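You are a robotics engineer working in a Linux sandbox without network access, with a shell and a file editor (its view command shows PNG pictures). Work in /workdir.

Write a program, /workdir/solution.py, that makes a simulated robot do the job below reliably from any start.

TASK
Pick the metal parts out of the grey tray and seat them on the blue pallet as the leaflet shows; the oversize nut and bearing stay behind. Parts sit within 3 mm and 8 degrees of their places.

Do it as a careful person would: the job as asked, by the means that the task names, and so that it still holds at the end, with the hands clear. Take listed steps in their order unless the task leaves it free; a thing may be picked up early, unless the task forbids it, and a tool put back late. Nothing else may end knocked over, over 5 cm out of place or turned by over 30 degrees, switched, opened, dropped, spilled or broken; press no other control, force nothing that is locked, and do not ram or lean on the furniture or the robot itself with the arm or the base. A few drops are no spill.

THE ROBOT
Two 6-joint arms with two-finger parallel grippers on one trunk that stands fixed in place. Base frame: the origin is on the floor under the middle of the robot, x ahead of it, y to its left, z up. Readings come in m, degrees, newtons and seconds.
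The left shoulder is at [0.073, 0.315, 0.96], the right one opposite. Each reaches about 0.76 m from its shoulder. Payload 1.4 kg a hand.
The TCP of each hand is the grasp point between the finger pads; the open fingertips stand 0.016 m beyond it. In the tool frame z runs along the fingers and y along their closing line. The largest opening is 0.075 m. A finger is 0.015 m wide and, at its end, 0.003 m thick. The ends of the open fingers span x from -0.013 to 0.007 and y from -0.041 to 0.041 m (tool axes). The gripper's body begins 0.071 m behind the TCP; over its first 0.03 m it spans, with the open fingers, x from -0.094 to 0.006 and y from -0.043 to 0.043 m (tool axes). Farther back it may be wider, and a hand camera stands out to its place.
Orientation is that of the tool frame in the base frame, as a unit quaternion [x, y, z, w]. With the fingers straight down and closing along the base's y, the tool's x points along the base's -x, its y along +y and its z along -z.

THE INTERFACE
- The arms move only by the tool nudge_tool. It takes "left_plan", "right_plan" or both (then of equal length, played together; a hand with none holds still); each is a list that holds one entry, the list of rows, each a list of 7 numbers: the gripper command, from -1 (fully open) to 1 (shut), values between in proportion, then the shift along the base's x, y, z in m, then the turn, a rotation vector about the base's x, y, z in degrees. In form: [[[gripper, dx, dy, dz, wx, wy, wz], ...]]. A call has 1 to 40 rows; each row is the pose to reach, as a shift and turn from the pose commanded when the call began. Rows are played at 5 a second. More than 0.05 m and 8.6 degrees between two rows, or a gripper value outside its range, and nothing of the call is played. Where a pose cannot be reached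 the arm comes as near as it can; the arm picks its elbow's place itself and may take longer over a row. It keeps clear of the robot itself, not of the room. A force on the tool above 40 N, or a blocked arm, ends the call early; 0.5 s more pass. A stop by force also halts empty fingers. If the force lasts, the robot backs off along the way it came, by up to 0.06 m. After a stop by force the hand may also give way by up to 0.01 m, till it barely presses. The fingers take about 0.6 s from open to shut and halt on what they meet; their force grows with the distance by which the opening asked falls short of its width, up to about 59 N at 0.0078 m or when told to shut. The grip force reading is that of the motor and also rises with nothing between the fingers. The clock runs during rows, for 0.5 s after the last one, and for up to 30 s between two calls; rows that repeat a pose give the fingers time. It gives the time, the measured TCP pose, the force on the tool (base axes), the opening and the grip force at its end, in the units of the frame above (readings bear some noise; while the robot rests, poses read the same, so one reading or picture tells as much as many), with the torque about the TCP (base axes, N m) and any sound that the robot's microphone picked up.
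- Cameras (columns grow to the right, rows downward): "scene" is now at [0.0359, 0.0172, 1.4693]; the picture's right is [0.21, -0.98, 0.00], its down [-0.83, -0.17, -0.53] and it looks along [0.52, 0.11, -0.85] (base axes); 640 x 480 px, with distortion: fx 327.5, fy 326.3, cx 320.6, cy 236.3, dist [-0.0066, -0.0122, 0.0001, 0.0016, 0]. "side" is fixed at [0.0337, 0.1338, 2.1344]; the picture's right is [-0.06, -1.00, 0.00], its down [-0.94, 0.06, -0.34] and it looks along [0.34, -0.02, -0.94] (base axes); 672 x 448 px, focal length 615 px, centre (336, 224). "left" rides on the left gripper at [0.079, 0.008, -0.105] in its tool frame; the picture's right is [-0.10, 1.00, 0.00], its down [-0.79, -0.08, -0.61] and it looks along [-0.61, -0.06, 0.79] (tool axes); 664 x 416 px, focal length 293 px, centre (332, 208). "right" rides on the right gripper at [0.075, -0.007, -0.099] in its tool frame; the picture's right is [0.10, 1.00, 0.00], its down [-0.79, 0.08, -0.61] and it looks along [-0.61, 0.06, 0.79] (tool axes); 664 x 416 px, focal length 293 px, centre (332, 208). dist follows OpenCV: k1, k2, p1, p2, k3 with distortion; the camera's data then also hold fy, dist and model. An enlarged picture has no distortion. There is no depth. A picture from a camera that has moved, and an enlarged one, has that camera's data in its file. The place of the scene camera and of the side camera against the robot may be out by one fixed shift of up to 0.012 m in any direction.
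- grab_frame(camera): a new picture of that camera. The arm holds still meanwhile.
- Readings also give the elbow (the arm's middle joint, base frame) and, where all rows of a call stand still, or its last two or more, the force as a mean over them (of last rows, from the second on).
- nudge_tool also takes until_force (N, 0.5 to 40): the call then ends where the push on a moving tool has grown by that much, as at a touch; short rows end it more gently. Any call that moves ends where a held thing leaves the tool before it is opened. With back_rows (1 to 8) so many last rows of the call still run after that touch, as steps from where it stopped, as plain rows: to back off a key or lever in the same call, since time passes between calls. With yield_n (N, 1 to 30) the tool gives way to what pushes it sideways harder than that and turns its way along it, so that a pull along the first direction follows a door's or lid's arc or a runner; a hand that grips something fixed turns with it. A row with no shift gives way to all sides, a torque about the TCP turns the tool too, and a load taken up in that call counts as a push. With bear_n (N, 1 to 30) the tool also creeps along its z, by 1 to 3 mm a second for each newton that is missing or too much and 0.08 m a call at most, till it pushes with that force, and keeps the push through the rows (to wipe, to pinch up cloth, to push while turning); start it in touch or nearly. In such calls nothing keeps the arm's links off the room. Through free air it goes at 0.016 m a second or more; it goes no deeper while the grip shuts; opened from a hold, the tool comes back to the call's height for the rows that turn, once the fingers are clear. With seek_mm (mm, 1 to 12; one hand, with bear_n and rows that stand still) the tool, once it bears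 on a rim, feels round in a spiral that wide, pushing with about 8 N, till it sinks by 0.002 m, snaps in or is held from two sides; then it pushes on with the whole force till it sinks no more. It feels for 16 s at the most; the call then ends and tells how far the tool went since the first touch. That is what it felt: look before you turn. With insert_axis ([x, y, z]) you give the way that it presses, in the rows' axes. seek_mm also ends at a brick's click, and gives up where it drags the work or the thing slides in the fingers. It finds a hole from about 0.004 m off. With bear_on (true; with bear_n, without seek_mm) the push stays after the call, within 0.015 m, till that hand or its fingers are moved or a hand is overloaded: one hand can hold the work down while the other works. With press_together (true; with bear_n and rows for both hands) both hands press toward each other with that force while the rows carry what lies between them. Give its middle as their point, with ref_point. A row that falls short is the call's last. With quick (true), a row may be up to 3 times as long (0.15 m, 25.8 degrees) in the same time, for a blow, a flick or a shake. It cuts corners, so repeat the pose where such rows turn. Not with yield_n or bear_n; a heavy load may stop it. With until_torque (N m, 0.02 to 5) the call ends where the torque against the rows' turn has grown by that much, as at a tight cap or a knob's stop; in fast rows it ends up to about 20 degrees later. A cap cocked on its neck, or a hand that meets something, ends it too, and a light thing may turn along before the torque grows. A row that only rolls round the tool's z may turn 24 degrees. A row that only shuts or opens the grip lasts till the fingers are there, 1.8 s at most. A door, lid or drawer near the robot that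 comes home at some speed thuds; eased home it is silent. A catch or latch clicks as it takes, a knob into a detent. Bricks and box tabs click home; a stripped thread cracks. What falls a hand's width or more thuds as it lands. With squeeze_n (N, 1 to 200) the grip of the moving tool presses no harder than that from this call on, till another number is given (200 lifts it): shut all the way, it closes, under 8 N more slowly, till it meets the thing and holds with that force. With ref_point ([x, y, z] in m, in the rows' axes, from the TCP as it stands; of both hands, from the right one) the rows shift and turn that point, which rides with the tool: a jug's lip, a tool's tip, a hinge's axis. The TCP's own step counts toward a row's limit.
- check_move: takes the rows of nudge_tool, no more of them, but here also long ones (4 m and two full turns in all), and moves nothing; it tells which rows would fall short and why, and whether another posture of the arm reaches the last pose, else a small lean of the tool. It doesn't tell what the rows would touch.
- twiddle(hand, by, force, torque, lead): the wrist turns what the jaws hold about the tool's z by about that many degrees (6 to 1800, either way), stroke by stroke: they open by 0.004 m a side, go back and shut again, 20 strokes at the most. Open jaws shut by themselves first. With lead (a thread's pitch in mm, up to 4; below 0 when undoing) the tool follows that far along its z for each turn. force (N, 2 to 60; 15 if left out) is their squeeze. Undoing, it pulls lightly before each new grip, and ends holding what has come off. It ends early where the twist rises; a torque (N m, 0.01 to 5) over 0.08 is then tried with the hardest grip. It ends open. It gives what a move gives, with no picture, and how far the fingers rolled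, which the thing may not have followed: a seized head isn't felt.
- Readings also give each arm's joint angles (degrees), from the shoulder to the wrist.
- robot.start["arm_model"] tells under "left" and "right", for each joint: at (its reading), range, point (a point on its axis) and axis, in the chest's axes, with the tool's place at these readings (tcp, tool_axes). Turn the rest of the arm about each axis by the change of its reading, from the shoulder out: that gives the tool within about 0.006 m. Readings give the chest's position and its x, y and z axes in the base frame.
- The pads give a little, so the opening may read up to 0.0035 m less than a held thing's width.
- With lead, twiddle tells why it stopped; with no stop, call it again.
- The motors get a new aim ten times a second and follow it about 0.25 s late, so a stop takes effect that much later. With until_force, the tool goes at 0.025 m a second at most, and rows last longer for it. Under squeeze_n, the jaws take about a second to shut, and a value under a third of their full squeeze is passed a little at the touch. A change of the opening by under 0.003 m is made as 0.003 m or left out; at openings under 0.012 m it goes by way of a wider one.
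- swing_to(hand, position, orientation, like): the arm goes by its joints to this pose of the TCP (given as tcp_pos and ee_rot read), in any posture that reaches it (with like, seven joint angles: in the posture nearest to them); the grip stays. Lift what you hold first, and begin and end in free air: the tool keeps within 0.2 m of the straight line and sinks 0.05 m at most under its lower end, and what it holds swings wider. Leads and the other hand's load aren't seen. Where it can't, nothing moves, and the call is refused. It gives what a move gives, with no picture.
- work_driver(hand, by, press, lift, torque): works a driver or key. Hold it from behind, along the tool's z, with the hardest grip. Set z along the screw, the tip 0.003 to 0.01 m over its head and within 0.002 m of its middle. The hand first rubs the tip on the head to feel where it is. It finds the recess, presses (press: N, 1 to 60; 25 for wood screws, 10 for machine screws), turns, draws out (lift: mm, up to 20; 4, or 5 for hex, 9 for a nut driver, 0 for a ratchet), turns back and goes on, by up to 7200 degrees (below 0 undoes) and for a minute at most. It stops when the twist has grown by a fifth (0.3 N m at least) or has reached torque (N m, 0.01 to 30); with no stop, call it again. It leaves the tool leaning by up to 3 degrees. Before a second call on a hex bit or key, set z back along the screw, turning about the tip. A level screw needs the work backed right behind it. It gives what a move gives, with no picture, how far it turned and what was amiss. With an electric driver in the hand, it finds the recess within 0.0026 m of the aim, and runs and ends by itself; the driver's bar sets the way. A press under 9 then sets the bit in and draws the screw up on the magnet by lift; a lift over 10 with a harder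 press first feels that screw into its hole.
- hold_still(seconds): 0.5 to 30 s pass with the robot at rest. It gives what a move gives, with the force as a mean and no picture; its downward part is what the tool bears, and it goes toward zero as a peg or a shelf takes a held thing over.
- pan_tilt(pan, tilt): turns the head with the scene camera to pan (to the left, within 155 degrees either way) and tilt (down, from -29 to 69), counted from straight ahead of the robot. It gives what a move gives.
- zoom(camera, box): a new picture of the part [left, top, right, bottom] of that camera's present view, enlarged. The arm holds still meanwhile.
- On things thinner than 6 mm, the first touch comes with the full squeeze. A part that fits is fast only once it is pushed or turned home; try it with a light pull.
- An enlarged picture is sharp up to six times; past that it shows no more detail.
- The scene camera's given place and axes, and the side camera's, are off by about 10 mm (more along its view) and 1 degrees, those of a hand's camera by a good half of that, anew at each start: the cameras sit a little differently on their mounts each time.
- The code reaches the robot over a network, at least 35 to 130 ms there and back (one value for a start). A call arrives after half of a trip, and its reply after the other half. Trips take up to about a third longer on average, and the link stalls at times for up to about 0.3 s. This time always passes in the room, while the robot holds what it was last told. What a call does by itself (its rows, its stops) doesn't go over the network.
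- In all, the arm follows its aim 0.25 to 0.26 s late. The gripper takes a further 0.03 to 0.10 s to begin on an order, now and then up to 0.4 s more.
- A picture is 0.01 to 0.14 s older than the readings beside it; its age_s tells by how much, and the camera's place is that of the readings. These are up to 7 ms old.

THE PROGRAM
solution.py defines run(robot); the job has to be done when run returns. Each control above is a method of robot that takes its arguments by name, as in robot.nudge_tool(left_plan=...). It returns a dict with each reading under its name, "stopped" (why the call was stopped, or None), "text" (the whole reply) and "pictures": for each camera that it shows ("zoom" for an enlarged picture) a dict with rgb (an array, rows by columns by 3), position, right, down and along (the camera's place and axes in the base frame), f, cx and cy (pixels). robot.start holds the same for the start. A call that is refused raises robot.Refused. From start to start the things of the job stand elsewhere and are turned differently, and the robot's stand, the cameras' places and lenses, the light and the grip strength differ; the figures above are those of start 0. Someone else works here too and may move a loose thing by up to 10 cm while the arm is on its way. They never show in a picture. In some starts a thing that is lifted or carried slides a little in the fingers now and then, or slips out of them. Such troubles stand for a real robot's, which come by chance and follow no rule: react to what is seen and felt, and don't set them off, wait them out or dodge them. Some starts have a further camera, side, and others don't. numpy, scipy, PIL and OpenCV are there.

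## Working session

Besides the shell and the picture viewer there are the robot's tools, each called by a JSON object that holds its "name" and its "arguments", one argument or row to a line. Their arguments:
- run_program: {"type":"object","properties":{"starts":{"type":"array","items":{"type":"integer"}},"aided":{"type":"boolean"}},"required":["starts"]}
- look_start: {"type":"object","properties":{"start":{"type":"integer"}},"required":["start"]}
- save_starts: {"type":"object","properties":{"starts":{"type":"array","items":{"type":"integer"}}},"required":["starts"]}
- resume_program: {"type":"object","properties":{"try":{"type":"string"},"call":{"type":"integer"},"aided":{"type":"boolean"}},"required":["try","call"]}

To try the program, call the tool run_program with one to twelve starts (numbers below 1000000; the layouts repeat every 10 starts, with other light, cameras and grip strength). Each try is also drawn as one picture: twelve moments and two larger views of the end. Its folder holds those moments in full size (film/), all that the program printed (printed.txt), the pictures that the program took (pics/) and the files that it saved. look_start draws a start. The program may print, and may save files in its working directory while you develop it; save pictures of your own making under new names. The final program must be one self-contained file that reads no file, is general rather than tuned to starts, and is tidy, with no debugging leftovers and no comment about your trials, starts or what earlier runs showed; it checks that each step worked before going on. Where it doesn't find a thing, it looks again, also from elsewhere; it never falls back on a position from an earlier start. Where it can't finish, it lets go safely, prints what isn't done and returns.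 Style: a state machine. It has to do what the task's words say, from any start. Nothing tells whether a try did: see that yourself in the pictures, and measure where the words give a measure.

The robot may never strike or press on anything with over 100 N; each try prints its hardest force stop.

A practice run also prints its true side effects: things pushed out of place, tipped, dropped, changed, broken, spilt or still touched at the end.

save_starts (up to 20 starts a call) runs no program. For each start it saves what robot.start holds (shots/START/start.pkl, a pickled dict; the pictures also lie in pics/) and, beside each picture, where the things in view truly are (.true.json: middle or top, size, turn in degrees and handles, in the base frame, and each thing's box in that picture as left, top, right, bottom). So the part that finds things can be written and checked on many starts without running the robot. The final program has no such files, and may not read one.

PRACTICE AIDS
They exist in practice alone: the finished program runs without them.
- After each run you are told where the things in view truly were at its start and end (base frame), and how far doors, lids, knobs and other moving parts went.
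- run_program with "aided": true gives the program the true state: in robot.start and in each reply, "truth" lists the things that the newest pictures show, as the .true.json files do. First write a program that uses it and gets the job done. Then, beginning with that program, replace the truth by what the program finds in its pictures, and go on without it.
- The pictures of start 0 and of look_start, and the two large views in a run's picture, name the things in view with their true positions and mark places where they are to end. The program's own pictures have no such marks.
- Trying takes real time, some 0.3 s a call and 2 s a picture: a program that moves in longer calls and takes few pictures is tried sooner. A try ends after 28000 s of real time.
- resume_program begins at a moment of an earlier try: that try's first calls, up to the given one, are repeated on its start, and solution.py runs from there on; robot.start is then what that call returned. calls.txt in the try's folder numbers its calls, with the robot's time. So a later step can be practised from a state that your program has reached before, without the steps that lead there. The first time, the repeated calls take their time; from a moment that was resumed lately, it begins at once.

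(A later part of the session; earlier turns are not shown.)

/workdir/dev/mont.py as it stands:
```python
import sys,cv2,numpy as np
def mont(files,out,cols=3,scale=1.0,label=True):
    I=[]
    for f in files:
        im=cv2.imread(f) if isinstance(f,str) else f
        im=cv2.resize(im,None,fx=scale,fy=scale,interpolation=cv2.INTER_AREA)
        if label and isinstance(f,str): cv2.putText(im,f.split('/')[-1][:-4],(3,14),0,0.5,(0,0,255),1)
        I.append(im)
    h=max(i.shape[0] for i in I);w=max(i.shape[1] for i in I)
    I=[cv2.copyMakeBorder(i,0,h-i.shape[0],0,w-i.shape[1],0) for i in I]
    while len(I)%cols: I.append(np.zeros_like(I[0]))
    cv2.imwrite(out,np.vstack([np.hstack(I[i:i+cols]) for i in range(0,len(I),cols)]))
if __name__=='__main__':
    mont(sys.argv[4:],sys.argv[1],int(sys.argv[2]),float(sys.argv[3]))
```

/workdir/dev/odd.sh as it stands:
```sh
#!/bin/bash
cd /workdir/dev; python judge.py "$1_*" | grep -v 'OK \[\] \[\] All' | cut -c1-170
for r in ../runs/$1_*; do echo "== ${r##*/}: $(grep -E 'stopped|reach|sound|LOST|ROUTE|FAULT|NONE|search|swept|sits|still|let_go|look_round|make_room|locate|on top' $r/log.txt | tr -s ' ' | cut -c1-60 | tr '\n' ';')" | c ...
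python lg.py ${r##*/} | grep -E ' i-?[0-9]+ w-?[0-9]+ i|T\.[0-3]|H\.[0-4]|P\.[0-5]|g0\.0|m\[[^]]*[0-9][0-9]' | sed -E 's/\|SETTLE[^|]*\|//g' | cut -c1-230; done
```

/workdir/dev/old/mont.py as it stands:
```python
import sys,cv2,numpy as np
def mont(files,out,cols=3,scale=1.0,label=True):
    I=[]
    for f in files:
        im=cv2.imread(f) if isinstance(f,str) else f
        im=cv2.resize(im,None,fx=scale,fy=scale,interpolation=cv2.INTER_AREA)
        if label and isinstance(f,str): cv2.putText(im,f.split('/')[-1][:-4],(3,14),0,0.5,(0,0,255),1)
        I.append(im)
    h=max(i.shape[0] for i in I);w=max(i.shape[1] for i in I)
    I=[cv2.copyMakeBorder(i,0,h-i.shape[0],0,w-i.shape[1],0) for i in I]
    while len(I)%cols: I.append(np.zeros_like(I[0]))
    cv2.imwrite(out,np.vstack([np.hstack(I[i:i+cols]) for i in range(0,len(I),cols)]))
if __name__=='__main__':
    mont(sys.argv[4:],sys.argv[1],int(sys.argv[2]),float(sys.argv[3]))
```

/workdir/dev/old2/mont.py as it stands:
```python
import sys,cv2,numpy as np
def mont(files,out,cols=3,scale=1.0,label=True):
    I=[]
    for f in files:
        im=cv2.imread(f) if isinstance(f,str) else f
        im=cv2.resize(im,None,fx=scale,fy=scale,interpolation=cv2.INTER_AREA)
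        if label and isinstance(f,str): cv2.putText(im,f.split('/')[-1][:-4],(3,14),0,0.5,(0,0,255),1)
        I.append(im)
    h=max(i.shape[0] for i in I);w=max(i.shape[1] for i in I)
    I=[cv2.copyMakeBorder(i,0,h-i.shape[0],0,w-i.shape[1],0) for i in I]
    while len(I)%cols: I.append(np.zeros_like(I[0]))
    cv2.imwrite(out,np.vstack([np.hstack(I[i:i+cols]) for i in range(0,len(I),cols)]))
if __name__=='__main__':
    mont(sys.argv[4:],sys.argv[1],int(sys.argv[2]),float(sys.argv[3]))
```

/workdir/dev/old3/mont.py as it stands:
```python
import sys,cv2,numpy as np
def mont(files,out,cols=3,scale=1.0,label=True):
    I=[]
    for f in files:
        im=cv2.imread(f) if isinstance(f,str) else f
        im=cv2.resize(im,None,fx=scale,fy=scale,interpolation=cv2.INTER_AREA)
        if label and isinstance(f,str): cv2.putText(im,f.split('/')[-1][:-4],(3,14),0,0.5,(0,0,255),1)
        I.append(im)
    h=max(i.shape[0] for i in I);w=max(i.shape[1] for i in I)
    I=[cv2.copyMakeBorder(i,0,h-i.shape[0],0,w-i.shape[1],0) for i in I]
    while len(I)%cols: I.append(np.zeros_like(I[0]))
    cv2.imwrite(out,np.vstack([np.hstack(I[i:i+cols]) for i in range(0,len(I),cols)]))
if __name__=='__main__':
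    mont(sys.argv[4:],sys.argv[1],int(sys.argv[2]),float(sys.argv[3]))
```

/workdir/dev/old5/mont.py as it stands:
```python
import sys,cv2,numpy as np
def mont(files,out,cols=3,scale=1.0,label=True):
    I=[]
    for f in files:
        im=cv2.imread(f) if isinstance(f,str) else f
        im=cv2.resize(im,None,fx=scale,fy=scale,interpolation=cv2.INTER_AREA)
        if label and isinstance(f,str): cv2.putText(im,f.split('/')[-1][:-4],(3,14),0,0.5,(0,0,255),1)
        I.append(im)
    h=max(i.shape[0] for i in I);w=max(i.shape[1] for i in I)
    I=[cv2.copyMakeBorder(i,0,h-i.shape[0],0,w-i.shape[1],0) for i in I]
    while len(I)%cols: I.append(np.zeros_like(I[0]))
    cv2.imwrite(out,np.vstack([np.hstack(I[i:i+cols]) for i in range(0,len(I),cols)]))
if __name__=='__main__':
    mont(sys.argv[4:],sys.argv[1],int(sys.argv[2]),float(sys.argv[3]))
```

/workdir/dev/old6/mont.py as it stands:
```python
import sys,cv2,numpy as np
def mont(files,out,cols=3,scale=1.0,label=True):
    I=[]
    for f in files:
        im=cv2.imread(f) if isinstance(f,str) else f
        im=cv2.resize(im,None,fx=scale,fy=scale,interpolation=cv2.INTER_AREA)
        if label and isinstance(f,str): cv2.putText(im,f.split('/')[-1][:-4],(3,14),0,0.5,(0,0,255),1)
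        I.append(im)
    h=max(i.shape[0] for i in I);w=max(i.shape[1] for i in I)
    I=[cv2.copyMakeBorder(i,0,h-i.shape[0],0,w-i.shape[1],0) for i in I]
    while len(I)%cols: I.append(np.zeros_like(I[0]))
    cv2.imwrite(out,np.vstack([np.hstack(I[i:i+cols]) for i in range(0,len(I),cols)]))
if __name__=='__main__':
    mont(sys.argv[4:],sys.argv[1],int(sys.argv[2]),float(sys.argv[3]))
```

```bash
cd /workdir/dev; cp good_054.py ../solution.py; ./odd.sh 055; for s in 188 190 193; do echo; grep -n -B7 -A6 stopped ../runs/055_start$s/log.txt | cut -c1-200; done
```

```text
== 055_start171: 
129 screw L6.7 a90 t3 j-37 @0.39,0.24,0.81 P.84 T.62 . g16.8 > L6.7 a90 t3 j4 @0.31,0.41,0.75 P.00 P.00 d-3 
151 screw L3.7 a54 t-31 j3 @0.31,0.41,0.75 P.00 P.47[-24 34 16 0 0 -0] T.81 .. g16.8 > L2.8 a54 t54 j29 seat H.83 P.91 H.76 P.87 ..... i-1 
== 055_start183: 
372 nut R2.1 a32 t31 j-11 @0.39,0.18,0.80 P.85 T.82 . g23.0 > R0.9 a32 t32 j11 seat H.94 P.76 H.92 P.72 ... i4 w6 i3 w1 
== 055_start184: 
437 bearing R0.3 a11 t11 j26 @0.38,-0.10,0.75 P.90 T.80 . g46.1 > R0.2 a11 t12 j-47 seat H.52 P.83 H.49 P.81 . i0 
== 055_start185: 763 ROUTE LACKS 0.6;767 ROUTE LACKS 0.6;
96 screw R4.9 a54 t-31 j17 @0.26,-0.11,0.76 P.93 T.86 .. g16.6 > R2.8 a54 t54 j23 seat H.81 P.00 P.16[-40 -4 6 -0 1 2] > R3.9 a54 t54 j11 seat H.86 P.00 P.00 > R3.6 a54 t54 j25 seat H.79 P.00 P.23[-32 -13 -28 0 0 -2] > R11.2 a54 t
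194 screw R5.1 a54 t-31 j-0 @0.24,-0.40,0.76 P.89 T.76 . g16.6 > R3.2 a54 t55 j-27 seat H.85 P.96 P.96 > R4.0 a53 t53 j26 seat H.84 P.00 P.19[-32 -15 -31 -0 0 0] > R4.2 a54 t54 j42 seat H.82 P.00 P.00 > R9.7 a54 t-31 j10 @0.25,-0.
240 screw R6.4 a54 t-31 j8 @0.25,-0.42,0.76 P.83 P.82 T.78 . g16.6 > R3.9 a54 t54 j40 seat H.84 P.00 P.00 > R3.9 a54 t54 j-13 seat H.83 P.95 P.95 > R3.3 a54 t54 j-1 seat H.87 P.00 P.00 > R11.0 a54 t-31 j-4 @0.24,-0.45,0.76 P.77 P.
379 screw R6.3 a50 t-36 j22 @0.26,-0.37,0.76 P.89 P.90 T.85 . g16.6 > R3.0 a50 t50 j-15 seat H.90 P.96 P.96 > R3.2 a51 t51 j25 seat H.87 P.00 P.00 > R3.7 a50 t50 j11 seat H.81 P.98 P.98 > R9.4 a50 t-35 j22 @0.25,-0.37,0.76 P.83 P.
734 bearing R2.5 a11 t11 j58 @0.50,-0.06,0.75 P.90 T.90 . g45.8 > R1.8 a11 t12 j-60 seat H.83 P.80 H.78 P.84 m[-3 0 -5] . i4 w4 i-0 
== 055_start186: 354 still pulley 0.47 0.99;
== 055_start187: 
64 screw L6.5 a90 t3 j-39 @0.45,0.19,0.83 P.84 T.67 . g16.8 > L6.5 a90 t3 j-5 @0.31,0.37,0.76 P.00 P.14[-8 11 44 -5 3 -2] d-1 
85 screw L3.5 a54 t-31 j-2 @0.30,0.37,0.76 P.00 P.26[-18 19 37 -3 -1 -0] T.77 ..... g16.6 > L2.6 a54 t55 j17 seat H.82 P.84 H.76 P.79 . i0 
115 screw R8.2 a102 t15 j-18 @0.44,-0.08,0.83 P.85 T.62 . g16.6 > R7.9 a102 t15 j30 @0.28,-0.44,0.76 P.00 P.00 d-1 
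352 nut R2.0 a32 t31 j-6 @0.54,0.05,0.82 P.82 T.83 . g22.8 > R1.1 a32 t31 j63 seat H.86 P.73 H.84 P.63 . i4 w4 i-0 
== 055_start188: 33 ROUTE LACKS 0.6;195 [stopped] stopped in row 5 (right hand): the force on th;
329 pulley L3.0 a0 t-1 j15 @0.45,0.24,0.81 P.83 T.70 . g0.0 
== 055_start189: 25 ROUTE LACKS 0.6;
|calibrate| P.87[-6 -10 -1 1 -0 0] P.88 |ROUTE LACKS 0.6| P.86 P.89 P.86 P.91 P.89 P.48[9 -2 5 3 -1 -2] P.93[-10 -6 -3 -2 -2 -2] P.91 P.88 P.93 P.89 P.92 P.90 
162 bush R0.5 a0 t0 j110 @0.44,0.07,0.80 P.86 T.90 . g20.7 > R0.0 a0 t0 j-4 seat H.58[4 -0 6 0 -2 0] P.81 H.59 P.83 ..... i13 w13 i13 w13 i12 w12 i11 w11 i10 w9 i7 w7 i7 w7 > R1.0 a-2 t-2 j48 seat H.63[-2 0 3 0 1 0] P.96 H.83[-2 0
349 bearing R1.4 a21 t21 j-26 @0.36,0.18,0.80 P.74 T.89 .. g46.0 > R0.4 a21 t22 j-21 seat H.53 P.84 H.49 P.81 ... i-1 
== 055_start190: 309 [stopped] stopped in row 5 (left hand): the force on the;
61 screw L7.3 a-90 t-3 j-99 @0.54,0.16,0.82 P.82 T.62 . g16.5 > L7.0 a-90 t-3 j-7 @0.38,-0.01,0.76 P.84 P.00[-8 1 6 0 -0 -0] d-2 
84 screw R3.6 a54 t-31 j-65 @0.38,-0.01,0.76 P.00 P.27[-14 17 30 -0 -0 -0] T.77 . g16.5 > R2.6 a54 t54 j1 seat H.64 P.79 H.67 P.75 ... i1 
113 screw L7.5 a-90 t-3 j110 @0.51,0.43,0.82 P.82 T.87 . g16.8 > L7.1 a-90 t-3 j-7 @0.38,-0.01,0.76 P.00 P.00 d-2 
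136 screw R3.6 a54 t-31 j-66 @0.38,-0.01,0.76 P.00 P.21[-11 11 42 -1 0 -1] T.78 . g16.5 > R2.6 a54 t54 j-3 seat H.72 P.84 H.78 P.79 m[-4 -2 -4] .... i-0 
== 055_start191: 
|calibrate| P.92[15 -8 20 1 0 1] P.90 P.88 P.88 P.91 P.87 P.84 P.87 P.17[-22 -30 16 4 -8 5] P.87[-9 3 35 -5 -3 -0] P.85 P.91 P.90 P.89 P.90 P.87 
141 screw L6.7 a90 t3 j-34 @0.38,0.23,0.83 P.85 T.82 . g16.6 > L6.7 a90 t3 j-6 @0.31,0.37,0.76 P.00 P.15[-12 18 42 -4 0 0] d-2 
163 screw L3.7 a54 t-31 j-6 @0.31,0.37,0.76 P.08[-14 15 9 -0 -0 -0] P.17[-42 11 26 -2 2 -1] T.66 . g16.6 > L2.8 a54 t54 j29 seat H.81 P.93 H.74 P.88 . i0 
== 055_start192: 142 ROUTE LACKS 0.6;
|calibrate| P.89[-10 11 6 0 2 1] P.92[-4 2 5 -1 -1 -1] P.90 P.90 P.91 P.79 P.88 P.86 P.55 P.85[2 -5 6 -1 3 3] P.89 P.91[-6 -2 -2 -1 0 -0] P.80 P.91[-6 2 -1 0 -1 -0] P.90 P.90 
124 screw L7.9 a-90 t-3 j-89 @0.47,0.01,0.80 P.82 T.46 .. g16.6 > L6.7 a-90 t-3 j-74 @0.31,0.43,0.74 P.00 P.00 d-0 |ROUTE LACKS 0.6| 
148 screw L3.6 a54 t-31 j65 @0.31,0.43,0.74 P.00 P.00 T.74 .. g16.7 > L2.6 a54 t54 j3 seat H.80 P.88 H.80 P.76 ..... i0 
180 bush R2.2 a32 t32 j3 @0.49,0.11,0.80 P.84 T.88 . g0.0 
321 pulley L3.2 a0 t-1 j27 @0.48,0.18,0.80 P.85 T.68 . g20.6 > L3.2 a0 t0 j-85 @0.29,-0.13,0.74 P.00 P.15[-25 -21 34 0 0 -0] d-0 
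370 bearing L3.5 a0 t0 j-3 @0.41,0.21,0.80 P.86 T.91 . g45.7 > L3.5 a0 t0 j-85 @0.29,-0.13,0.74 P.00 P.10[-22 -26 25 1 -1 -0] d-1 
422 nut L3.2 a0 t0 j-40 @0.40,0.28,0.80 P.89 T.83 . g23.1 > L3.2 a0 t0 j-85 @0.29,-0.13,0.74 P.00 P.13[-17 -29 28 1 -0 -0] d-1 
== 055_start193: 306 [stopped] stopped in row 10 (right hand): the force on t;
131 screw R7.8 a-78 t8 j104 @0.49,-0.11,0.81 P.89 T.82 . g16.6 > R7.4 a-78 t8 j1 @0.60,-0.22,0.74 P.00 P.00 d-1 
215 bush L3.6 a11 t11 j9 @0.55,0.18,0.80 P.74 T.07[9 -0 0] 

106-189   pallet  0.80 [-0.5 -1.4  0.6  0.2 -0.2  0.2] 365.92
107-189 insert
108-190 miss [-1.8  0.2 -1.5]
109-191 miss [-2.7 -1.1 -1.5]
110-192 miss [ 0.3  1.5 -0.7]
111-193 miss [ 0.3 -1.8 -0.1]
112-194 miss [-0.1  0.5 -1.4]
113:195 [stopped] stopped in row 5 (right hand): the force on the tool passed its limit at 40 N (the readings are from after the stop); the commanded pose is now the measured one
114-195 in [-0.   0.3  0.3]
115-195 back_off
116-198 survey
117-199 SETTLE True [-0.   0.2  0.  -0.3  0.   0. ]
118-205 choose
119-205 bush L3.3 a11 t12 j6=-0 w22 @0.53,0.33,0.81

194-303   held collar 0.90 [ 0.1  0.  -0.2 -0.  -0.   0.1]
195-304   pallet  0.84 [-1.5  2.3  0.9 -0.2  0.2 -0.1] 687.23
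196-304 insert
197-305 miss [-0.3  1.3 -2.7]
198-306 miss [-1.8 -1.  -1.7]
199-307 miss [0.  2.  0.8]
200-308 miss [-0.6 -0.9  1.5]
201:309 [stopped] stopped in row 5 (left hand): the force on the tool passed its limit at 40 N (the readings are from after the stop); the commanded pose is now the measured one
202-309 in [-0.3 -0.8  0.5]
203-309 back_off
204-312 survey
205-313 SETTLE True [ 0.1  0.2 -1.3  0.6 -0.  -0.1]
206-319 choose
207-319 pulley L3.5 a0 t0 j6=-60 w22 @0.53,0.33,0.82

191-291 back_off
192-294 survey
193-300 choose
194-300 collar R0.9 a0 t0 j6=-105 w32 @0.55,-0.08,0.80
195-300 take
196-304   pallet  0.85 [-1.5 -0.6  0.5  0.1 -0.  -0.2] 657.31
197-305   take collar 0.73 [-0.1 -0.2  0. ]
198:306 [stopped] stopped in row 10 (right hand): the force on the tool passed its limit at 40 N (the readings are from after the stop); the commanded pose is now the measured one
199-306 back_off
200-309 survey
201-310 SETTLE True [-0.   0.4 -1.2  0.3 -0.2  0.1]
202-318 choose
203-318 collar R0.9 a-11 t-12 j6=-99 w32 @0.55,-0.08,0.80
204-318 take
```

```bash
cd /workdir/dev; python lg.py 055_start185 | cut -c1-420
```

```text
== 055_start185
|calibrate| P.89[-9 9 16 0 1 -1] P.89 P.90 P.92 P.89 P.92 P.89 P.87 P.97[-10 11 18 -2 -1 -2] P.83 P.98 P.97 P.90 P.93 P.92 P.93 
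74 screw L6.8 a90 t3 j-60 @0.35,0.36,0.82 P.82 T.66 . g16.8 > L6.7 a90 t3 j64 @0.26,-0.11,0.76 P.93 d-1 
96 screw R4.9 a54 t-31 j17 @0.26,-0.11,0.76 P.93 T.86 .. g16.6 > R2.8 a54 t54 j23 seat H.81 P.00 P.16[-40 -4 6 -0 1 2] > R3.9 a54 t54 j11 seat H.86 P.00 P.00 > R3.6 a54 t54 j25 seat H.79 P.00 P.23[-32 -13 -28 0 0 -2] > R11.2 a54 t-31 j-2 @0.24,-0.43,0.76 P.83 P.83 d0 
144 screw R5.0 a54 t-31 j-2 @0.24,-0.42,0.76 P.86 P.87 T.68 ... g16.6 > R3.5 a54 t55 j-14 seat H.90 P.96 P.96 > R2.7 a53 t53 j-13 seat H.94 P.95 P.95 > R3.8 a52 t52 j-13 seat H.92 P.95 P.95 > R12.0 a52 t-34 j1 @0.24,-0.40,0.76 P.85 P.85 d0 
194 screw R5.1 a54 t-31 j-0 @0.24,-0.40,0.76 P.89 T.76 . g16.6 > R3.2 a54 t55 j-27 seat H.85 P.96 P.96 > R4.0 a53 t53 j26 seat H.84 P.00 P.19[-32 -15 -31 -0 0 0] > R4.2 a54 t54 j42 seat H.82 P.00 P.00 > R9.7 a54 t-31 j10 @0.25,-0.42,0.76 P.84 P.86 d-0 
240 screw R6.4 a54 t-31 j8 @0.25,-0.42,0.76 P.83 P.82 T.78 . g16.6 > R3.9 a54 t54 j40 seat H.84 P.00 P.00 > R3.9 a54 t54 j-13 seat H.83 P.95 P.95 > R3.3 a54 t54 j-1 seat H.87 P.00 P.00 > R11.0 a54 t-31 j-4 @0.24,-0.45,0.76 P.77 P.77[-2 5 5 0 0 0] d-0 
287 screw R5.7 a54 t-31 j-5 @0.24,-0.45,0.76 P.80 P.80 T.68 . g16.6 > R3.2 a54 t54 j-2 seat H.89 P.98 P.98 > R3.8 a54 t54 j-27 seat H.84 P.97 P.97 > R3.7 a54 t54 j-27 seat H.85 P.96 P.96 > R11.3 a52 t-33 j3 @0.24,-0.38,0.76 P.87 d-1 
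333 screw R5.8 a50 t-36 j2 @0.24,-0.38,0.76 P.89 T.78 . g16.6 > R2.4 a50 t50 j-15 seat H.83 P.92 P.92 > R3.7 a48 t48 j-1 seat H.91 P.96 P.96 > R2.2 a49 t49 j-1 seat H.92 P.95 P.95 > R10.6 a49 t-36 j23 @0.25,-0.37,0.76 P.85 P.85 d-2 
379 screw R6.3 a50 t-36 j22 @0.26,-0.37,0.76 P.89 P.90 T.85 . g16.6 > R3.0 a50 t50 j-15 seat H.90 P.96 P.96 > R3.2 a51 t51 j25 seat H.87 P.00 P.00 > R3.7 a50 t50 j11 seat H.81 P.98 P.98 > R9.4 a50 t-35 j22 @0.25,-0.37,0.76 P.83 P.83 d-2 
425 screw R6.5 a54 t-31 j24 @0.26,-0.36,0.76 P.83 P.85 T.84 . g16.6 > R4.0 a54 t55 j-27 seat H.81 P.94 P.94 > R4.1 a54 t54 j-45 seat H.79 P.91 H.83 P.89 ..... i-1 
462 screw L6.8 a-90 t-3 j-85 @0.35,0.09,0.82 P.85 T.48 . g16.8 > L6.6 a-90 t-3 j-84 @0.26,-0.17,0.76 P.88 d-0 
486 screw R3.5 a54 t-31 j1 @0.26,-0.16,0.76 P.82 T.84 . g16.6 > R2.6 a54 t54 j9 seat H.85 P.89 H.89 P.86 ... i-0 
513 bush R1.8 a32 t32 j10 @0.37,0.18,0.82 P.87 T.88 . g20.4 > R0.9 a32 t31 j-8 seat H.85 P.93 H.89 P.89 .. i-1 
540 bush L3.2 a0 t0 j-89 @0.44,0.35,0.82 P.83 T.90 . g20.9 > L3.0 a0 t0 j-0 @0.29,-0.10,0.75 P.95 P.95 d-2 
562 bush R0.0 a0 t0 j-3 @0.29,-0.10,0.75 P.91 T.79 . g20.4 > R0.0 a0 t0 j3 seat H.71 P.95 H.82 P.95 . i-1 
585 collar R1.6 a21 t22 j-27 @0.44,0.09,0.82 P.87 T.78 . g30.2 > R0.5 a21 t21 j35 seat H.92 P.88 H.88 P.93 ... i-1 
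613 collar R1.9 a32 t32 j-12 @0.30,0.22,0.82 P.85 T.78 ... g30.7 > R0.9 a32 t31 j18 seat H.90 P.89 H.91 P.90 .. i-0 
642 pulley L3.0 a0 t0 j5 @0.36,0.26,0.82 P.86 T.68 . g20.4 > L3.0 a0 t0 j-0 @0.29,-0.10,0.75 P.95 P.95 d-1 
664 pulley R0.0 a0 t0 j7 @0.29,-0.10,0.75 P.89 T.80 . g20.4 > R0.0 a0 t0 j1 seat H.86 P.88 H.87 P.86 .. i-1 
688 bearing L3.3 a0 t0 j1 @0.29,0.29,0.82 P.84 T.90 . g45.8 > L3.3 a0 t0 j10 @0.31,-0.08,0.75 P.94 P.94 d-1 
710 bearing R0.3 a11 t11 j9 @0.31,-0.08,0.75 P.89 T.89 . g45.8 > R0.2 a11 t11 j42 seat H.91 P.89 > R4.7 a11 t11 j12 @0.50,-0.06,0.75 P.95 P.95 d-1 
734 bearing R2.5 a11 t11 j58 @0.50,-0.06,0.75 P.90 T.90 . g45.8 > R1.8 a11 t12 j-60 seat H.83 P.80 H.78 P.84 m[-3 0 -5] . i4 w4 i-0 
763 nut L3.0 a0 t0 j-53 @0.29,0.35,0.82 |ROUTE LACKS 0.6| 
767 nut L3.0 a0 t0 j-53 @0.29,0.35,0.82 |ROUTE LACKS 0.6| 
771 nut L5.6 a11 t11 j58 @0.29,0.35,0.82 P.88 T.80 . g23.0 > L5.0 a11 t11 j14 @0.31,-0.13,0.75 P.85 d-0 
793 nut R2.6 a-11 t-12 j-34 @0.31,-0.13,0.75 P.90 T.74 . g23.0 > R0.7 a-11 t-12 j-55 seat H.87 P.81 H.90 P.79 ... m[-5 -4 -3] . i2 w3 
822 nut L2.2 a32 t31 j-4 @0.45,0.22,0.82 P.86 T.86 .. g22.8 > L1.3 a32 t31 j12 seat H.89 P.82 H.97 P.81 m[-1 4 -4] .. i3 w2 
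851 key R0.6 a0 t0 j39 @0.30,0.10,0.82 P.89 T.79 . g19.2 > R0.3 a0 t0 j-4 seat H.78 P.81 H.79 P.83 . i1 
877 key L3.6 a11 t12 j-24 @0.44,0.28,0.82 P.91 T.91 . g19.0 > L3.5 a11 t11 j31 @0.41,-0.08,0.75 P.85 d1 
899 key R0.3 a0 t0 j42 @0.41,-0.08,0.75 P.85 T.74 . g19.2 > R0.3 a0 t0 j-4 seat H.79 P.89 H.76 P.94 ... i-0 |finish|
```

```bash
cd /workdir/dev; grep -n "pallet\|seat$" ../runs/055_start185/log.txt | sed -n 18,75p | cut -c1-120; ls ../runs/055_start185/n0[1-4]*pallet* | head -60 | xargs -n1 basename | tr '\n' ' '
```

```text
31:84   pallet  0.93 [-0.8 -0.1  0.9  0.1  0.2  0. ] 194.69
38:98   pallet  0.93 [ 1.1  1.  -0.2 -0.3 -0.  -0.5] 107.88
44:103 R2.8 a54 t54 j6=23 w18 seat
47:108   pallet  1.00 [-2.9 -3.  -0.2  0.1  0.   0. ] 15.0
48:108   pallet  0.16 [-40.1  -4.5   6.1  -0.2   0.7   1.8] 16.26
51:113 R3.9 a54 t54 j6=11 w18 seat
54:116   pallet  1.00 [-2.  -0.1 -0.4 -0.   0.   0. ] 20.0
55:116   pallet  1.00 [-2.1 -0.1 -0.7 -0.1  0.1  0. ] 20.0
58:122 R3.6 a54 t54 j6=25 w18 seat
61:125   pallet  1.00 [-2.5 -0.8 -0.4  0.   0.1  0. ] 14.0
62:125   pallet  0.23 [-32.1 -12.9 -28.2   0.4   0.   -1.5] 17.84
67:133   pallet  0.83 [ 0.7 -0.3 -0.8  0.  -0.  -0. ] 30.65
68:133   pallet  0.83 [ 0.9 -0.3 -1.3  0.2 -0.1  0. ] 30.65
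75:146   pallet  0.86 [ 0.3 -0.1 -0.5  0.1 -0.1 -0.2] 84.81
76:146   pallet  0.87 [ 0.3 -0.1 -0.5  0.1 -0.1 -0.2] 85.8
83:152 R3.5 a54 t55 j6=-14 w18 seat
86:157   pallet  0.96 [-2.6  1.6  0.1 -0.   0.1 -0.2] 74.43
87:157   pallet  0.96 [-2.7  1.7  0.2  0.   0.1 -0.2] 74.43
90:163 R2.7 a53 t53 j6=-13 w18 seat
93:166   pallet  0.95 [-2.5  1.7  0.5 -0.1  0.2 -0.1] 75.49
94:166   pallet  0.95 [-2.6  1.7  0.6 -0.1  0.2 -0.2] 75.51
97:172 R3.8 a52 t52 j6=-13 w18 seat
100:175   pallet  0.95 [-2.4  0.9 -0.1  0.   0.2 -0.1] 79.76
101:175   pallet  0.95 [-2.4  1.  -0.   0.   0.2 -0.1] 79.77
106:183   pallet  0.85 [ 0.4  0.4 -0.7  0.  -0.1 -0. ] 73.73
107:183   pallet  0.85 [ 0.4  0.4 -0.7  0.  -0.1 -0. ] 73.73
114:196   pallet  0.89 [ 0.1  0.4 -0.8  0.1 -0.1 -0.1] 115.97
119:200 R3.2 a54 t55 j6=-27 w18 seat
122:205   pallet  0.96 [-3.   1.1 -0.2  0.1  0.1 -0.2] 85.0
123:205   pallet  0.96 [-3.   1.1 -0.4  0.2  0.2 -0.1] 85.0
126:211 R4.0 a53 t53 j6=26 w18 seat
129:214   pallet  1.00 [-2.4 -0.3 -0.4  0.   0.1 -0. ] 14.0
130:214   pallet  0.19 [-31.8 -15.3 -31.   -0.5   0.4   0. ] 15.31
133:219 R4.2 a54 t54 j6=42 w18 seat
136:222   pallet  1.00 [-2.9 -0.  -0.4 -0.   0.  -0.1] 16.0
137:222   pallet  1.00 [-2.9  0.  -0.4 -0.   0.  -0.2] 16.0
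142:229   pallet  0.84 [ 0.5 -1.  -1.2 -0.  -0.1 -0. ] 23.65
143:229   pallet  0.86 [ 0.9 -1.3 -1.5 -0.2 -0.6 -0.1] 24.08
150:242   pallet  0.83 [ 0.1  0.2 -0.4 -0.   0.  -0.1] 48.35
151:242   pallet  0.82 [ 0.1  0.2 -0.4 -0.   0.1 -0.1] 47.56
156:246 R3.9 a54 t54 j6=40 w18 seat
159:251   pallet  1.00 [-2.4  0.1 -0.4  0.   0.  -0.1] 15.0
160:251   pallet  1.00 [-2.5  0.1 -0.4  0.   0.1 -0.2] 15.0
163:256 R3.9 a54 t54 j6=-13 w18 seat
166:259   pallet  0.95 [-2.1  1.4  0.4  0.   0.1 -0.1] 71.23
167:259   pallet  0.95 [-2.1  1.4  0.4  0.   0.1 -0.1] 71.22
170:265 R3.3 a54 t54 j6=-1 w18 seat
173:268   pallet  1.00 [-1.9  1.   0.   0.   0.2 -0.1] 43.0
174:268   pallet  1.00 [-2.   1.   0.  -0.   0.3 -0.2] 42.0
179:276   pallet  0.77 [-0.9  3.3  3.7  0.1 -0.1  0. ] 17.0
180:276   pallet  0.77 [-1.6  5.4  5.4  0.2  0.   0.1] 17.0
187:289   pallet  0.80 [ 1.2 -0.8 -0.2  0.1  0.1 -0. ] 32.86
188:289   pallet  0.80 [ 1.4 -0.9 -1.2  0.4 -0.  -0. ] 33.74
193:293 R3.2 a54 t54 j6=-2 w18 seat
196:298   pallet  0.98 [-2.4  0.2 -0.   0.1  0.2 -0.1] 51.83
197:298   pallet  0.98 [-2.4  0.2  0.   0.1  0.3 -0.1] 51.86
200:304 R3.8 a54 t54 j6=-27 w18 seat
203:307   pallet  0.97 [-2.8  1.4  0.3  0.1  0.1 -0.1] 95.0
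n0108_pallet_.jpg n0116_pallet_.jpg n0125_pallet_.jpg n0133_pallet_.jpg n0146_pallet_.jpg n0157_pallet_.jpg n0166_pallet_.jpg n0175_pallet_.jpg n0183_pallet_.jpg n0196_pallet_.jpg n0205_pallet_.jpg n0214_pallet_.jpg n0222_pallet_.jpg n0229_pallet_.jpg n0242_pallet_.jpg n0251_pallet_.jpg n0259_pallet_.jpg n0268_pallet_.jpg n0276_pallet_.jpg n0289_pallet_.jpg n0298_pallet_.jpg n0307_pallet_.jpg n0315_pallet_.jpg n0322_pallet_.jpg n0335_pallet_.jpg n0344_pallet_.jpg n0352_pallet_.jpg n0360_pallet_.jpg n0368_pallet_.jpg n0381_pallet_.jpg n0390_pallet_.jpg n0398_pallet_.jpg n0406_pallet_.jpg n0414_pallet_.jpg n0427_pallet_.jpg n0436_pallet_.jpg n0444_pallet_.jpg n0447_pallet_.jpg n0465_pallet_.jpg n0473_pallet_.jpg n0488_pallet_.jpg n0497_pallet_.jpg 
```

```bash
cd /workdir/dev; cat plan.py
```

```text
# ---------------------------------------------------------------- room for the hands

SAG = 18 * MM  # how far a moving tool may hang below its way


def hand_points(arm, opening):
    """Points on the fingers, the gripper's body and the camera, in the tool's frame."""
    points = []
    for z in np.array([16, 10, 3, -5, -13, -21, -30, -40, -54]) * MM:
        xs = np.linspace(finger_back(z), 0.007, int((0.007 - finger_back(z)) / 0.011) + 2)
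        points.append(grid(xs, np.outer([-1, 1], opening / 2 + np.array([0, finger_thickness(z)])).ravel(), [z]))
    body = grid(np.linspace(-0.094, 0.006, 8), np.linspace(-0.052, 0.052, 8), [-0.065])
    wall = body[(np.abs(body[:, 0] + 0.044) > 0.049) | (np.abs(body[:, 1]) > 0.051)]
    lens = arm.mount[:3, 3]
    points += [body, *(wall - back * Z for back in (0.03, 0.065, 0.11)),
               apply(arm.mount, grid(*[[-0.014, 0, 0.014]] * 2, [0.002, -0.026])),
               np.linspace(lens, [0, lens[1], -0.12], 6)[1:]]
    return np.vstack(points)


class Relief:
    """The heights of all that stands on the table, widened by several margins."""

    CELL, CORNER, SHAPE = 2 * MM, np.array([0.0, -0.8]), (450, 800)
    MARGINS = np.array([2, 4, 6, 10, 14, 24, 44]) * MM

    def __init__(self, scene, without=()):
        table, pallet, tray, whole = scene.table.height, scene.pallet, scene.tray, scene.head.whole
        self.places = np.dstack(np.indices(self.SHAPE)) * self.CELL + self.CORNER
        pixels = whole.pixels(np.dstack([self.places, np.full(self.SHAPE, table)])).astype(np.float32)
        self.bare, tall, top = (cv2.remap(mask.astype(np.uint8), pixels, None, cv2.INTER_NEAREST)
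                                for mask in (scene.bare, scene.tall, whole.silhouette(scene.outline)))
        self.inland = cv2.distanceTransform(top, cv2.DIST_L2, 3) * self.CELL
        self.heights = (table + 0.3 * tall).astype(np.float32)
        self.paint(tray.outline(Tray.OUTER), tray.frame[2, 3])
        self.paint(tray.outline(Tray.FOAM), scene.foam.height, 1)
        self.paint(apply(pallet.frame, pallet.box), scene.deck.height)
        for seat in pallet.seats:
            if seat.pin and seat not in without:
                radius, height = seat.pin
                self.paint(apply(pallet.frame, seat.middle + circle(radius, 12)[0]), scene.deck.height + height)
        for middle, radius in scene.lumps:
            if all(length(part.middle - middle) > 0.025 for part in scene.parts):
                self.paint(middle + circle(radius, 12)[0], middle[2] + 0.02)
        for part in scene.parts + pallet.seated():
            if part not in without:
                for piece in sorted(apply(part.frame, np.array(part.kind.shape.pieces)), key=lambda p: p[:, 2].max()):
                    self.paint(piece, piece[:, 2].max())
        self.widened = np.dstack([cv2.dilate(self.heights, disc(margin / self.CELL)) for margin in self.MARGINS])

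    def paint(self, points, height, bare=0):
        outline = cv2.convexHull(np.round((points[:, :2] - self.CORNER)[:, ::-1] / self.CELL * 8).astype(np.int32))
        cv2.fillConvexPoly(self.heights, outline, float(height), cv2.LINE_8, 3)
        cv2.fillConvexPoly(self.bare, outline, bare, cv2.LINE_8, 3)

    def cells(self, places):
        cells = np.clip((places[..., :2] - self.CORNER) / self.CELL + 0.5, 0, np.array(self.SHAPE) - 1).astype(int)
        return cells[..., 0], cells[..., 1]

    def clearance(self, tools, points, landing=False):
        """The margin that points of the tool keep in each pose; when landing, the fingertips need it only sideways."""
        places = apply(tools.astype(np.float32), points)
        above = np.clip((0.01 - points[:, 2:]) / 0.03, 0 if landing else 1, 1) * self.MARGINS
        clear = (self.widened[self.cells(places)] + above.astype(np.float32) < places[..., 2:]).all(-2)
        return np.r_[0, self.MARGINS][clear.sum(-1)]


def perch(arm, q, height):
    """Readings that raise the tool from these to a height: nearly straight up if the arm can, else by its shoulder."""
    tool = arm.tool(q)
    inward = unit((shoulder(arm.hand) - tool[:3, 3]) * [1, 1, 0])
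    tools = pose(shift=np.outer([0, 0.01, 0.02, 0.035, 0.05], inward)) @ raised(tool, max(0, height - tool[2, 3]))
    leaning_back = q - np.outer(np.arange(60) * DEG, [0, 1, 0, 0, 0, 0])
    lifted = leaning_back[np.argmax(arm.tool(leaning_back)[:, 2, 3] >= height)]
    return next((straight for straight in arm.solve(tools) if not np.isnan(straight[0])), lifted)


def route(arm, relief, goal, points, wanted):
    """The stops of the lowest way to these readings that keeps the tool's points clear, and how much room it lacks."""
    lowest, routes = arm.tool(np.array([arm.q, goal]))[:, 2, 3].min(), []
    for rise in (0, 0.02, 0.04, 0.06, 0.085, 0.11, 0.14, 0.18, 0.24):
        stops = [arm.q, *(perch(arm, end, lowest + rise) for end in (arm.q, goal)), goal]
        way = np.concatenate([np.linspace(a, b, int(np.abs(b - a).max() / 0.03) + 2) for a, b in zip(stops, stops[1:])])
        tools = arm.tool(way)
        places = apply(tools, points[[0, -1]])
        away = np.minimum(length((places - places[0])[..., :2]).max(1), length((places - places[-1])[..., :2]).max(1))
        need = np.minimum(wanted, 0.5 * away)
        room = relief.clearance(raised(tools, -np.minimum(SAG, 0.3 * away)), points)
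        lack = np.maximum(1 - (room + 1e-4) / (need + 1e-4), 0.6 * cramped(arm.hand, way, -0.015) * (away > 0.02)).max()
        stops = [b for a, b in zip(stops, stops[1:]) if np.abs(b - a).max() > 0.3 * DEG]
        routes.append((rise + 100 * lack ** 2, stops, lack))
    return min(routes, key=lambda entry: entry[0])[1:]


def viewpoints(arm, relief, place, count, wall=0 * X, seed=0):
    """Readings from which the hand's camera sees a place: first from high above it, then as unlike as can be.

    wall: the direction from the place to a wall beside it, over which the camera had better not look.
    """
    dice = np.random.default_rng(seed)
    heading = math.atan2(*(place - shoulder(arm.hand))[1::-1])
    bounds = np.array([(-1.9, 1.9), (-0.3, 0.3), (-0.5, 0.5), (0.2, 0.4), (-0.35, 0.35), (-0.5, -0.1)])
    yaw, pitch, roll, far, across, below = dice.uniform(*bounds.T, (1500, 6)).T
    turn = about(Z, heading) @ about(-Y, pitch + 0.2) @ about(X, roll) @ about(Z, yaw) @ DOWN @ arm.mount[:3, :3]
    sight = (turn @ unit(np.c_[across, below, 1 + 0 * far])[..., None])[..., 0]
    tools = pose(turn, place - far[:, None] * sight) @ inv(arm.mount)
    qs = arm.solve(tools, 0.08)
    fine = ~np.isnan(qs[:, 0]) & (sight[:, 2] < -0.6) & (tools[:, 2, 3] < place[2] + 0.25)
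    fine &= (qs[:, 0] > -0.7) & (tools[:, 1, 3] * SIDE[arm.hand] < 0.2)
    fine[fine] = relief.clearance(raised(tools[fine], -0.03), hand_points(arm, FULL_OPENING)) > 0.04
    qs, steepness = qs[fine], -sight[fine, 2] + tools[fine, 2, 3] - (sight[fine] @ wall < 0)
    chosen = [np.argmin(np.abs(qs[:, 5]) + np.abs(qs[:, 4] - math.pi / 2) - 8 * steepness)] if len(qs) else []
    while 0 < len(chosen) < count:
        chosen.append(length((qs[:, None] - qs[chosen]) * [1.5, 1.5, 1.5, 1, 1, 0.5]).min(1).argmax())
    return list(qs[chosen])


# ---------------------------------------------------------------- choosing grips and places

PAD = np.array([-0.0005, 0.0, 0.011])  # where the pads bear, in the tool's frame
GAP, LIFT = 6 * MM, 0.026  # the room on each side of a part for the open fingers, and the straight rise from a grip
PUSH = 7 * MM  # how far below a touch the tool is commanded, so that the soft joints press
PITCHES, FAR_PITCHES, ROUGH_PITCHES = (0, 12, 22, 32), (38, 44, 50), (0, -17, 17, -33, 33, -46, 46)
RELAY, DEAD_END = 3.0, 40.0  # the cost of laying a part down on its way, and of a way that leads nowhere


class Grip:
    """The tool's pose in a part's frame, the width between the pads, and a cost for being less sure than the best.

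    A rough grip only serves to lay the part down in a better way.
    """

    def __init__(self, frame, width, cost=0.0, rough=False, gap=GAP):
        self.frame, self.width, self.cost, self.rough = frame, width, cost, rough
        self.opening = min(width + 2 * gap, FULL_OPENING)

    def holds(self, opening):
        return (0.45 * self.width if self.rough else self.width - 4 * MM) < opening < self.width + 2.5 * MM


def grips(kind, gap=GAP):
    """The ways to take a part: the pads on its axis, the tool pitched about their closing line.

    The far pitches bring the hand's camera near the ground, so they are kept for what lies beyond the others' reach.
    """
    pitches = PITCHES + ((40, 45, 50, 55, 65, 78, 90, 102, 115, 128) if kind.name == "screw" else ())
    costs = {side * pitch: 2.0 * (-48 < side * pitch < -35) for pitch in pitches for side in (-1, 1)}
    costs.update({pitch: (pitch - 28) / 3 for pitch in FAR_PITCHES if kind.name != "screw"})
    ends = np.array([[0.007, 0, TIP[2]], [finger_back(TIP[2]), 0, TIP[2]]]) - PAD
    for rank_, (turn, width, tip_height) in enumerate(kind.holds):
        for pitch, cost in sorted(costs.items()):
            axes = tool_turn(0, pitch * DEG)
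            tips, side = ends @ axes.T, np.sign(pitch)
            back = max(0, (side * tips[:, 0]).max() + 2 * MM - width * MM / 2) if abs(pitch) > 35 else 0
            pad = np.array([-side * back, 0, tip_height * MM - tips[:, 2].min()])
            yield Grip(pose(rot(turn * DEG * Z)) @ pose(axes, pad - axes @ PAD), width * MM,
                       cost + 3.0 * rank_ + 6.0 * (gap < GAP), gap=gap)


def rough_grips(part):
    """The ways to take a part just as it lies: over its middle or a little beside it, closing along one of its axes."""
    hull = apply(part.frame, part.kind.shape.hull)
    pad = np.r_[part.middle[:2], max(part.middle[2], hull[:, 2].min() + 9 * MM)]
    for rank_, line in enumerate(part.frame[:3, :3].T):
        if abs(line[2]) < 0.2:
            across = unit(np.cross(Z, line))
            lengthwise = abs(across @ part.frame[:3, 0 if part.kind.name == "key" else 2]) > 0.9
            aside = across * (6 * MM if lengthwise and np.ptp(hull @ across) > 20 * MM else 3.5 * MM)
            for turn, pitch, gap, side in itertools.product((-90, 90), ROUGH_PITCHES, (GAP, GAP / 2), (0, -1, 1)):
                axes = tool_turn(math.atan2(line[1], line[0]) + turn * DEG, pitch * DEG)
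                yield Grip(inv(part.frame) @ pose(axes, pad + side * aside - axes @ PAD),
                           np.ptp(hull @ axes[:, 1]), bool(rank_) + 8.0 * (gap < GAP) + 2.0 * abs(side), True, gap)


class Move:
    """An arm's pose for taking a part or for putting it down, with the part's pose and the cost of all that follows."""

    def __init__(self, cost=math.inf, arm=None, grip=None, frame=None, seat=None):
        self.cost, self.arm, self.grip, self.frame, self.seat = cost, arm, grip, frame, seat

    @property
    def tool(self):
        return self.frame @ self.grip.frame

    def is_like(self, other):
        return self.arm is other.arm and length(step_between(self.tool, other.tool)[3:]) < 20 * DEG


class Planner:
    """Finds the easiest way to bring one part to its seat: at once, or by way of bare places.

    With dice it varies its choices. With away_from, another part, it only lays the part aside, well away from that one.
    """

    def __init__(self, arms, scene, part, seat, dice=None, away_from=None):
        self.arms, self.scene, self.part, self.seat = arms, scene, part, seat
        self.dice, self.away_from = dice, away_from
        self.relief = Relief(scene, (part, seat))
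        self.grips = list(grips(part.kind))

    def strain(self, arm, tools, opening):
        """The effort of bringing the hand down into each of these poses; it is endless without reach or room."""
        q = np.stack([arm.solve(tools, 0.04), arm.solve(raised(tools, LIFT), 0.015)])
        fine, costs = ~np.isnan(q).any((0, 2)), np.full(len(tools), math.inf)
        q, tools = q[1, fine], tools[fine]
        room = self.relief.clearance(tools, hand_points(arm, opening), landing=True)
        joints = ((q[:, 4] - math.pi / 2) / 1.2) ** 2 + (q[:, 5] / 2.4) ** 4 + 3 * np.maximum(0.8 - q[:, 2], 0)
        costs[fine] = (np.where(room > 0, np.interp(room / MM, [2, 4, 6, 10, 14], [10, 3, 1.2, 0.3, 0]), math.inf)
                       + joints + 6 * (1 + tools[:, 2, 2]))
        return costs

    def efforts(self, arm, grip, frames):
        """For each pose of the part, the least effort of holding it there, and the look-alike pose that it takes."""
        turns = self.part.kind.turns
        rises = (frames[:, 2, :3] @ (turns @ grip.frame)[:, :3, :3]).transpose(1, 0, 2)
        index = np.nonzero((rises[..., 2] < -0.5) & (np.abs(rises[..., 1]) < 0.13))
        costs = np.full(rises.shape[:2], math.inf)
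        costs[index] = self.strain(arm, frames[index[0]] @ (turns @ grip.frame)[index[1]], grip.opening)
        if self.dice:
            costs += self.dice.uniform(0, 1.5) + self.dice.uniform(0, 1.0, costs.shape)
        return costs.min(1), frames @ turns[costs.argmin(1)]

    def seating(self, arm, grip):
        costs, frames = self.efforts(arm, grip, raised(self.scene.pallet.frame @ self.seat.frame, [2 * MM]))
        return Move(costs[0], arm, grip, raised(frames[0], -2 * MM), self.seat)

    def bare_poses(self, tip):
        """Poses of the part at this tip on bare places within reach, and costs for being near the table's edge."""
        kind, relief = self.part.kind, self.relief
        free = cv2.erode(relief.bare, disc(0.02 / relief.CELL)).astype(bool)
        free &= relief.widened[..., 4] < relief.heights + MM
        places = np.dstack([relief.places, relief.heights])[::12, ::12][free[::12, ::12]]
        reaches = np.array([length(places[:, :2] - shoulder(arm.hand)[:2]) for arm in self.arms])
        places = places[(reaches.min(0) < 0.55) & (reaches.max(0) < 0.8)]
        if self.away_from:
            places = places[length(places - self.away_from.middle) > 0.1]
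        yaws = np.arange(0, 360, 20) if tip else np.arange(0, 360 / (kind.sides or 24), 15)
        frames = kind.resting(tip, yaws * DEG, places[:, None]).reshape(-1, 4, 4)
        frames = frames[free[relief.cells(apply(frames, kind.shape.hull[::3]))].all(1)]
        return frames, np.interp(relief.inland[relief.cells(frames[:, :3, 3])], [0.03, 0.09], [3, 0])

    def spots(self):
        """Poses of the part on bare places, and the cost of bringing it from each to its seat."""
        frames, risks = self.bare_poses(self.part.kind.rests[0])
        holds = list(itertools.product(self.arms, self.grips))
        efforts = np.array([self.efforts(arm, grip, frames)[0] + grip.cost for arm, grip in holds])
        held = np.array([self.seating(arm, grip).cost for arm, grip in holds])
        for _ in range(3):
            lying = (efforts + held[:, None]).min(0) + RELAY + risks
            held = np.minimum(held, (efforts + lying).min(1, initial=math.inf))
        return frames, np.minimum(lying, DEAD_END)

    def righting(self, arm, grip):
        """Where to let go of a roughly held part: so that it settles as it usually rests, or else turned round."""
        for tip in np.array([0, 15, 30, 40, 50, 90, 105, 120, 135, 180]) * DEG:
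            frames, risks = self.bare_poses(self.part.kind.rests[0] + tip)
            costs, frames = self.efforts(arm, grip, frames)
            costs = costs + 2 * risks + 2 * RELAY * (frames[:, 2, 3] < self.scene.foam.height - 0.01) + 5 * tip
            costs += (tip > 60 * DEG) * (2 + 2 * frames[:, :3, 2] @ self.part.frame[:3, 2])
            if costs.min(initial=math.inf) < math.inf:
                return Move(costs.min(), arm, grip, frames[costs.argmin()])
        return Move()

    def placing(self, arm, grip, to_seat=True):
        """Where the part goes next when this arm holds it so."""
        if grip.rough:
            return self.righting(arm, grip)
        direct = self.seating(arm, grip) if to_seat and not self.away_from else Move()
        if direct.cost < RELAY + 1 or not len(self.spots[0]):
            return direct
        frames, onward = self.spots
        costs, frames = self.efforts(arm, grip, frames)
        best = (costs + onward).argmin()
        return min(direct, Move(costs[best] + onward[best], arm, grip, frames[best]), key=lambda move: move.cost)

    def taking(self, rough=False, misses=()):
        """Which arm takes the part, and how; if rough, by the makeshift grips. It shuns ways like those that missed."""
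        moves, ways = [], [*rough_grips(self.part), *grips(self.part.kind, GAP / 2)] if rough else self.grips
        for arm, grip in itertools.product(self.arms, ways):
            costs, frames = self.efforts(arm, grip, self.part.frame[None])
            move = Move(costs[0] + grip.cost, arm, grip, frames[0])
            move.cost += 1.5 * sum(move.is_like(miss) for miss in misses)
            moves.append(move)
        best = Move()
        for move in sorted(moves, key=lambda move: move.cost):
            if move.cost < best.cost:
                move.cost += self.placing(move.arm, move.grip).cost
                best = min(best, move, key=lambda move: move.cost)
        return best

    def leeway(self, arm, tool, points):
        """How far to the side of a pose these points of the tool had best pass up or down, to keep off a wall."""
        shifts = np.array([0 * X, *circle(12 * MM, 8)[0]])
        tools = pose(shift=shifts + LIFT * Z) @ tool
        room = self.relief.clearance(tools, points, landing=True) * ~np.isnan(arm.solve(tools, 0.0)[:, 0])
        return shifts[0 if room[0] > 8 * MM else room.argmax()]

    def best_pull(self):
        """The short way over its ground that brings the part to where it is easiest to grip, or None."""
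        part, pulls = self.part, np.vstack([circle(reach, 16)[0] for reach in (0.035, 0.06)])
        costs = np.min([self.efforts(arm, grip, pose(shift=pulls) @ part.frame)[0] + grip.cost
                        for arm in self.arms for grip in [*self.grips, *rough_grips(part)]], 0) + 60 * length(pulls)
        for share in (0.6, 1):
            cells = self.relief.cells(apply(part.frame, part.kind.shape.hull) + share * pulls[:, None])
            clear = (np.abs(self.relief.heights[cells] - part.ground.height) < MM) & (self.relief.inland[cells] > 0.03)
            costs[~clear.all(1)] = math.inf
        return pulls[costs.argmin()] if costs.min() < math.inf else None

    def dragging(self, pull):
        """Which arm presses its shut fingertips down for this pull, and how: on the part, or behind one that rolls."""
        part, hull = self.part, apply(self.part.frame, self.part.kind.shape.hull)
        if part.kind.sides or abs(part.up[2]) > 0.7:
            top = np.r_[part.middle[:2], hull[:, 2].max() - PUSH]
            places = [(top + offset, 3.0 * offset.any()) for offset in (0 * X, *circle(7 * MM, 6)[0])]
        else:
            backs = np.arange(((part.middle - hull) @ unit(pull)).max() + 5 * MM, 0, -2 * MM)
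            places = [(part.middle - back * unit(pull) - 2 * MM * Z, 4.0 * rank_) for rank_, back in enumerate(backs)]
        axes = np.array([tool_turn(yaw, pitch) @ about(X, roll) for yaw, pitch, roll
                         in grid(np.arange(0, 360, 15), span(45, 15), span(20, 20)) * DEG])
        moves = []
        for arm, (place, cost) in itertools.product(self.arms, places):
            tools = pose(axes, place - axes @ (TIP * Z))
            costs = self.strain(arm, tools, 0) + self.strain(arm, pose(shift=pull) @ tools, 0) + cost
            moves.append(Move(costs.min(), arm, Grip(inv(part.frame) @ tools[costs.argmin()], 0), part.frame))
        return min(moves, key=lambda move: move.cost)
```

```bash
cd /workdir/runs/055_start185; python /workdir/dev/mont.py /tmp/m.png 3 0.7 n0108_pallet_.jpg n0157_pallet_.jpg n0205_pallet_.jpg n0222_pallet_.jpg n0298_pallet_.jpg n0444_pallet_.jpg
```

```text
(no output)
```

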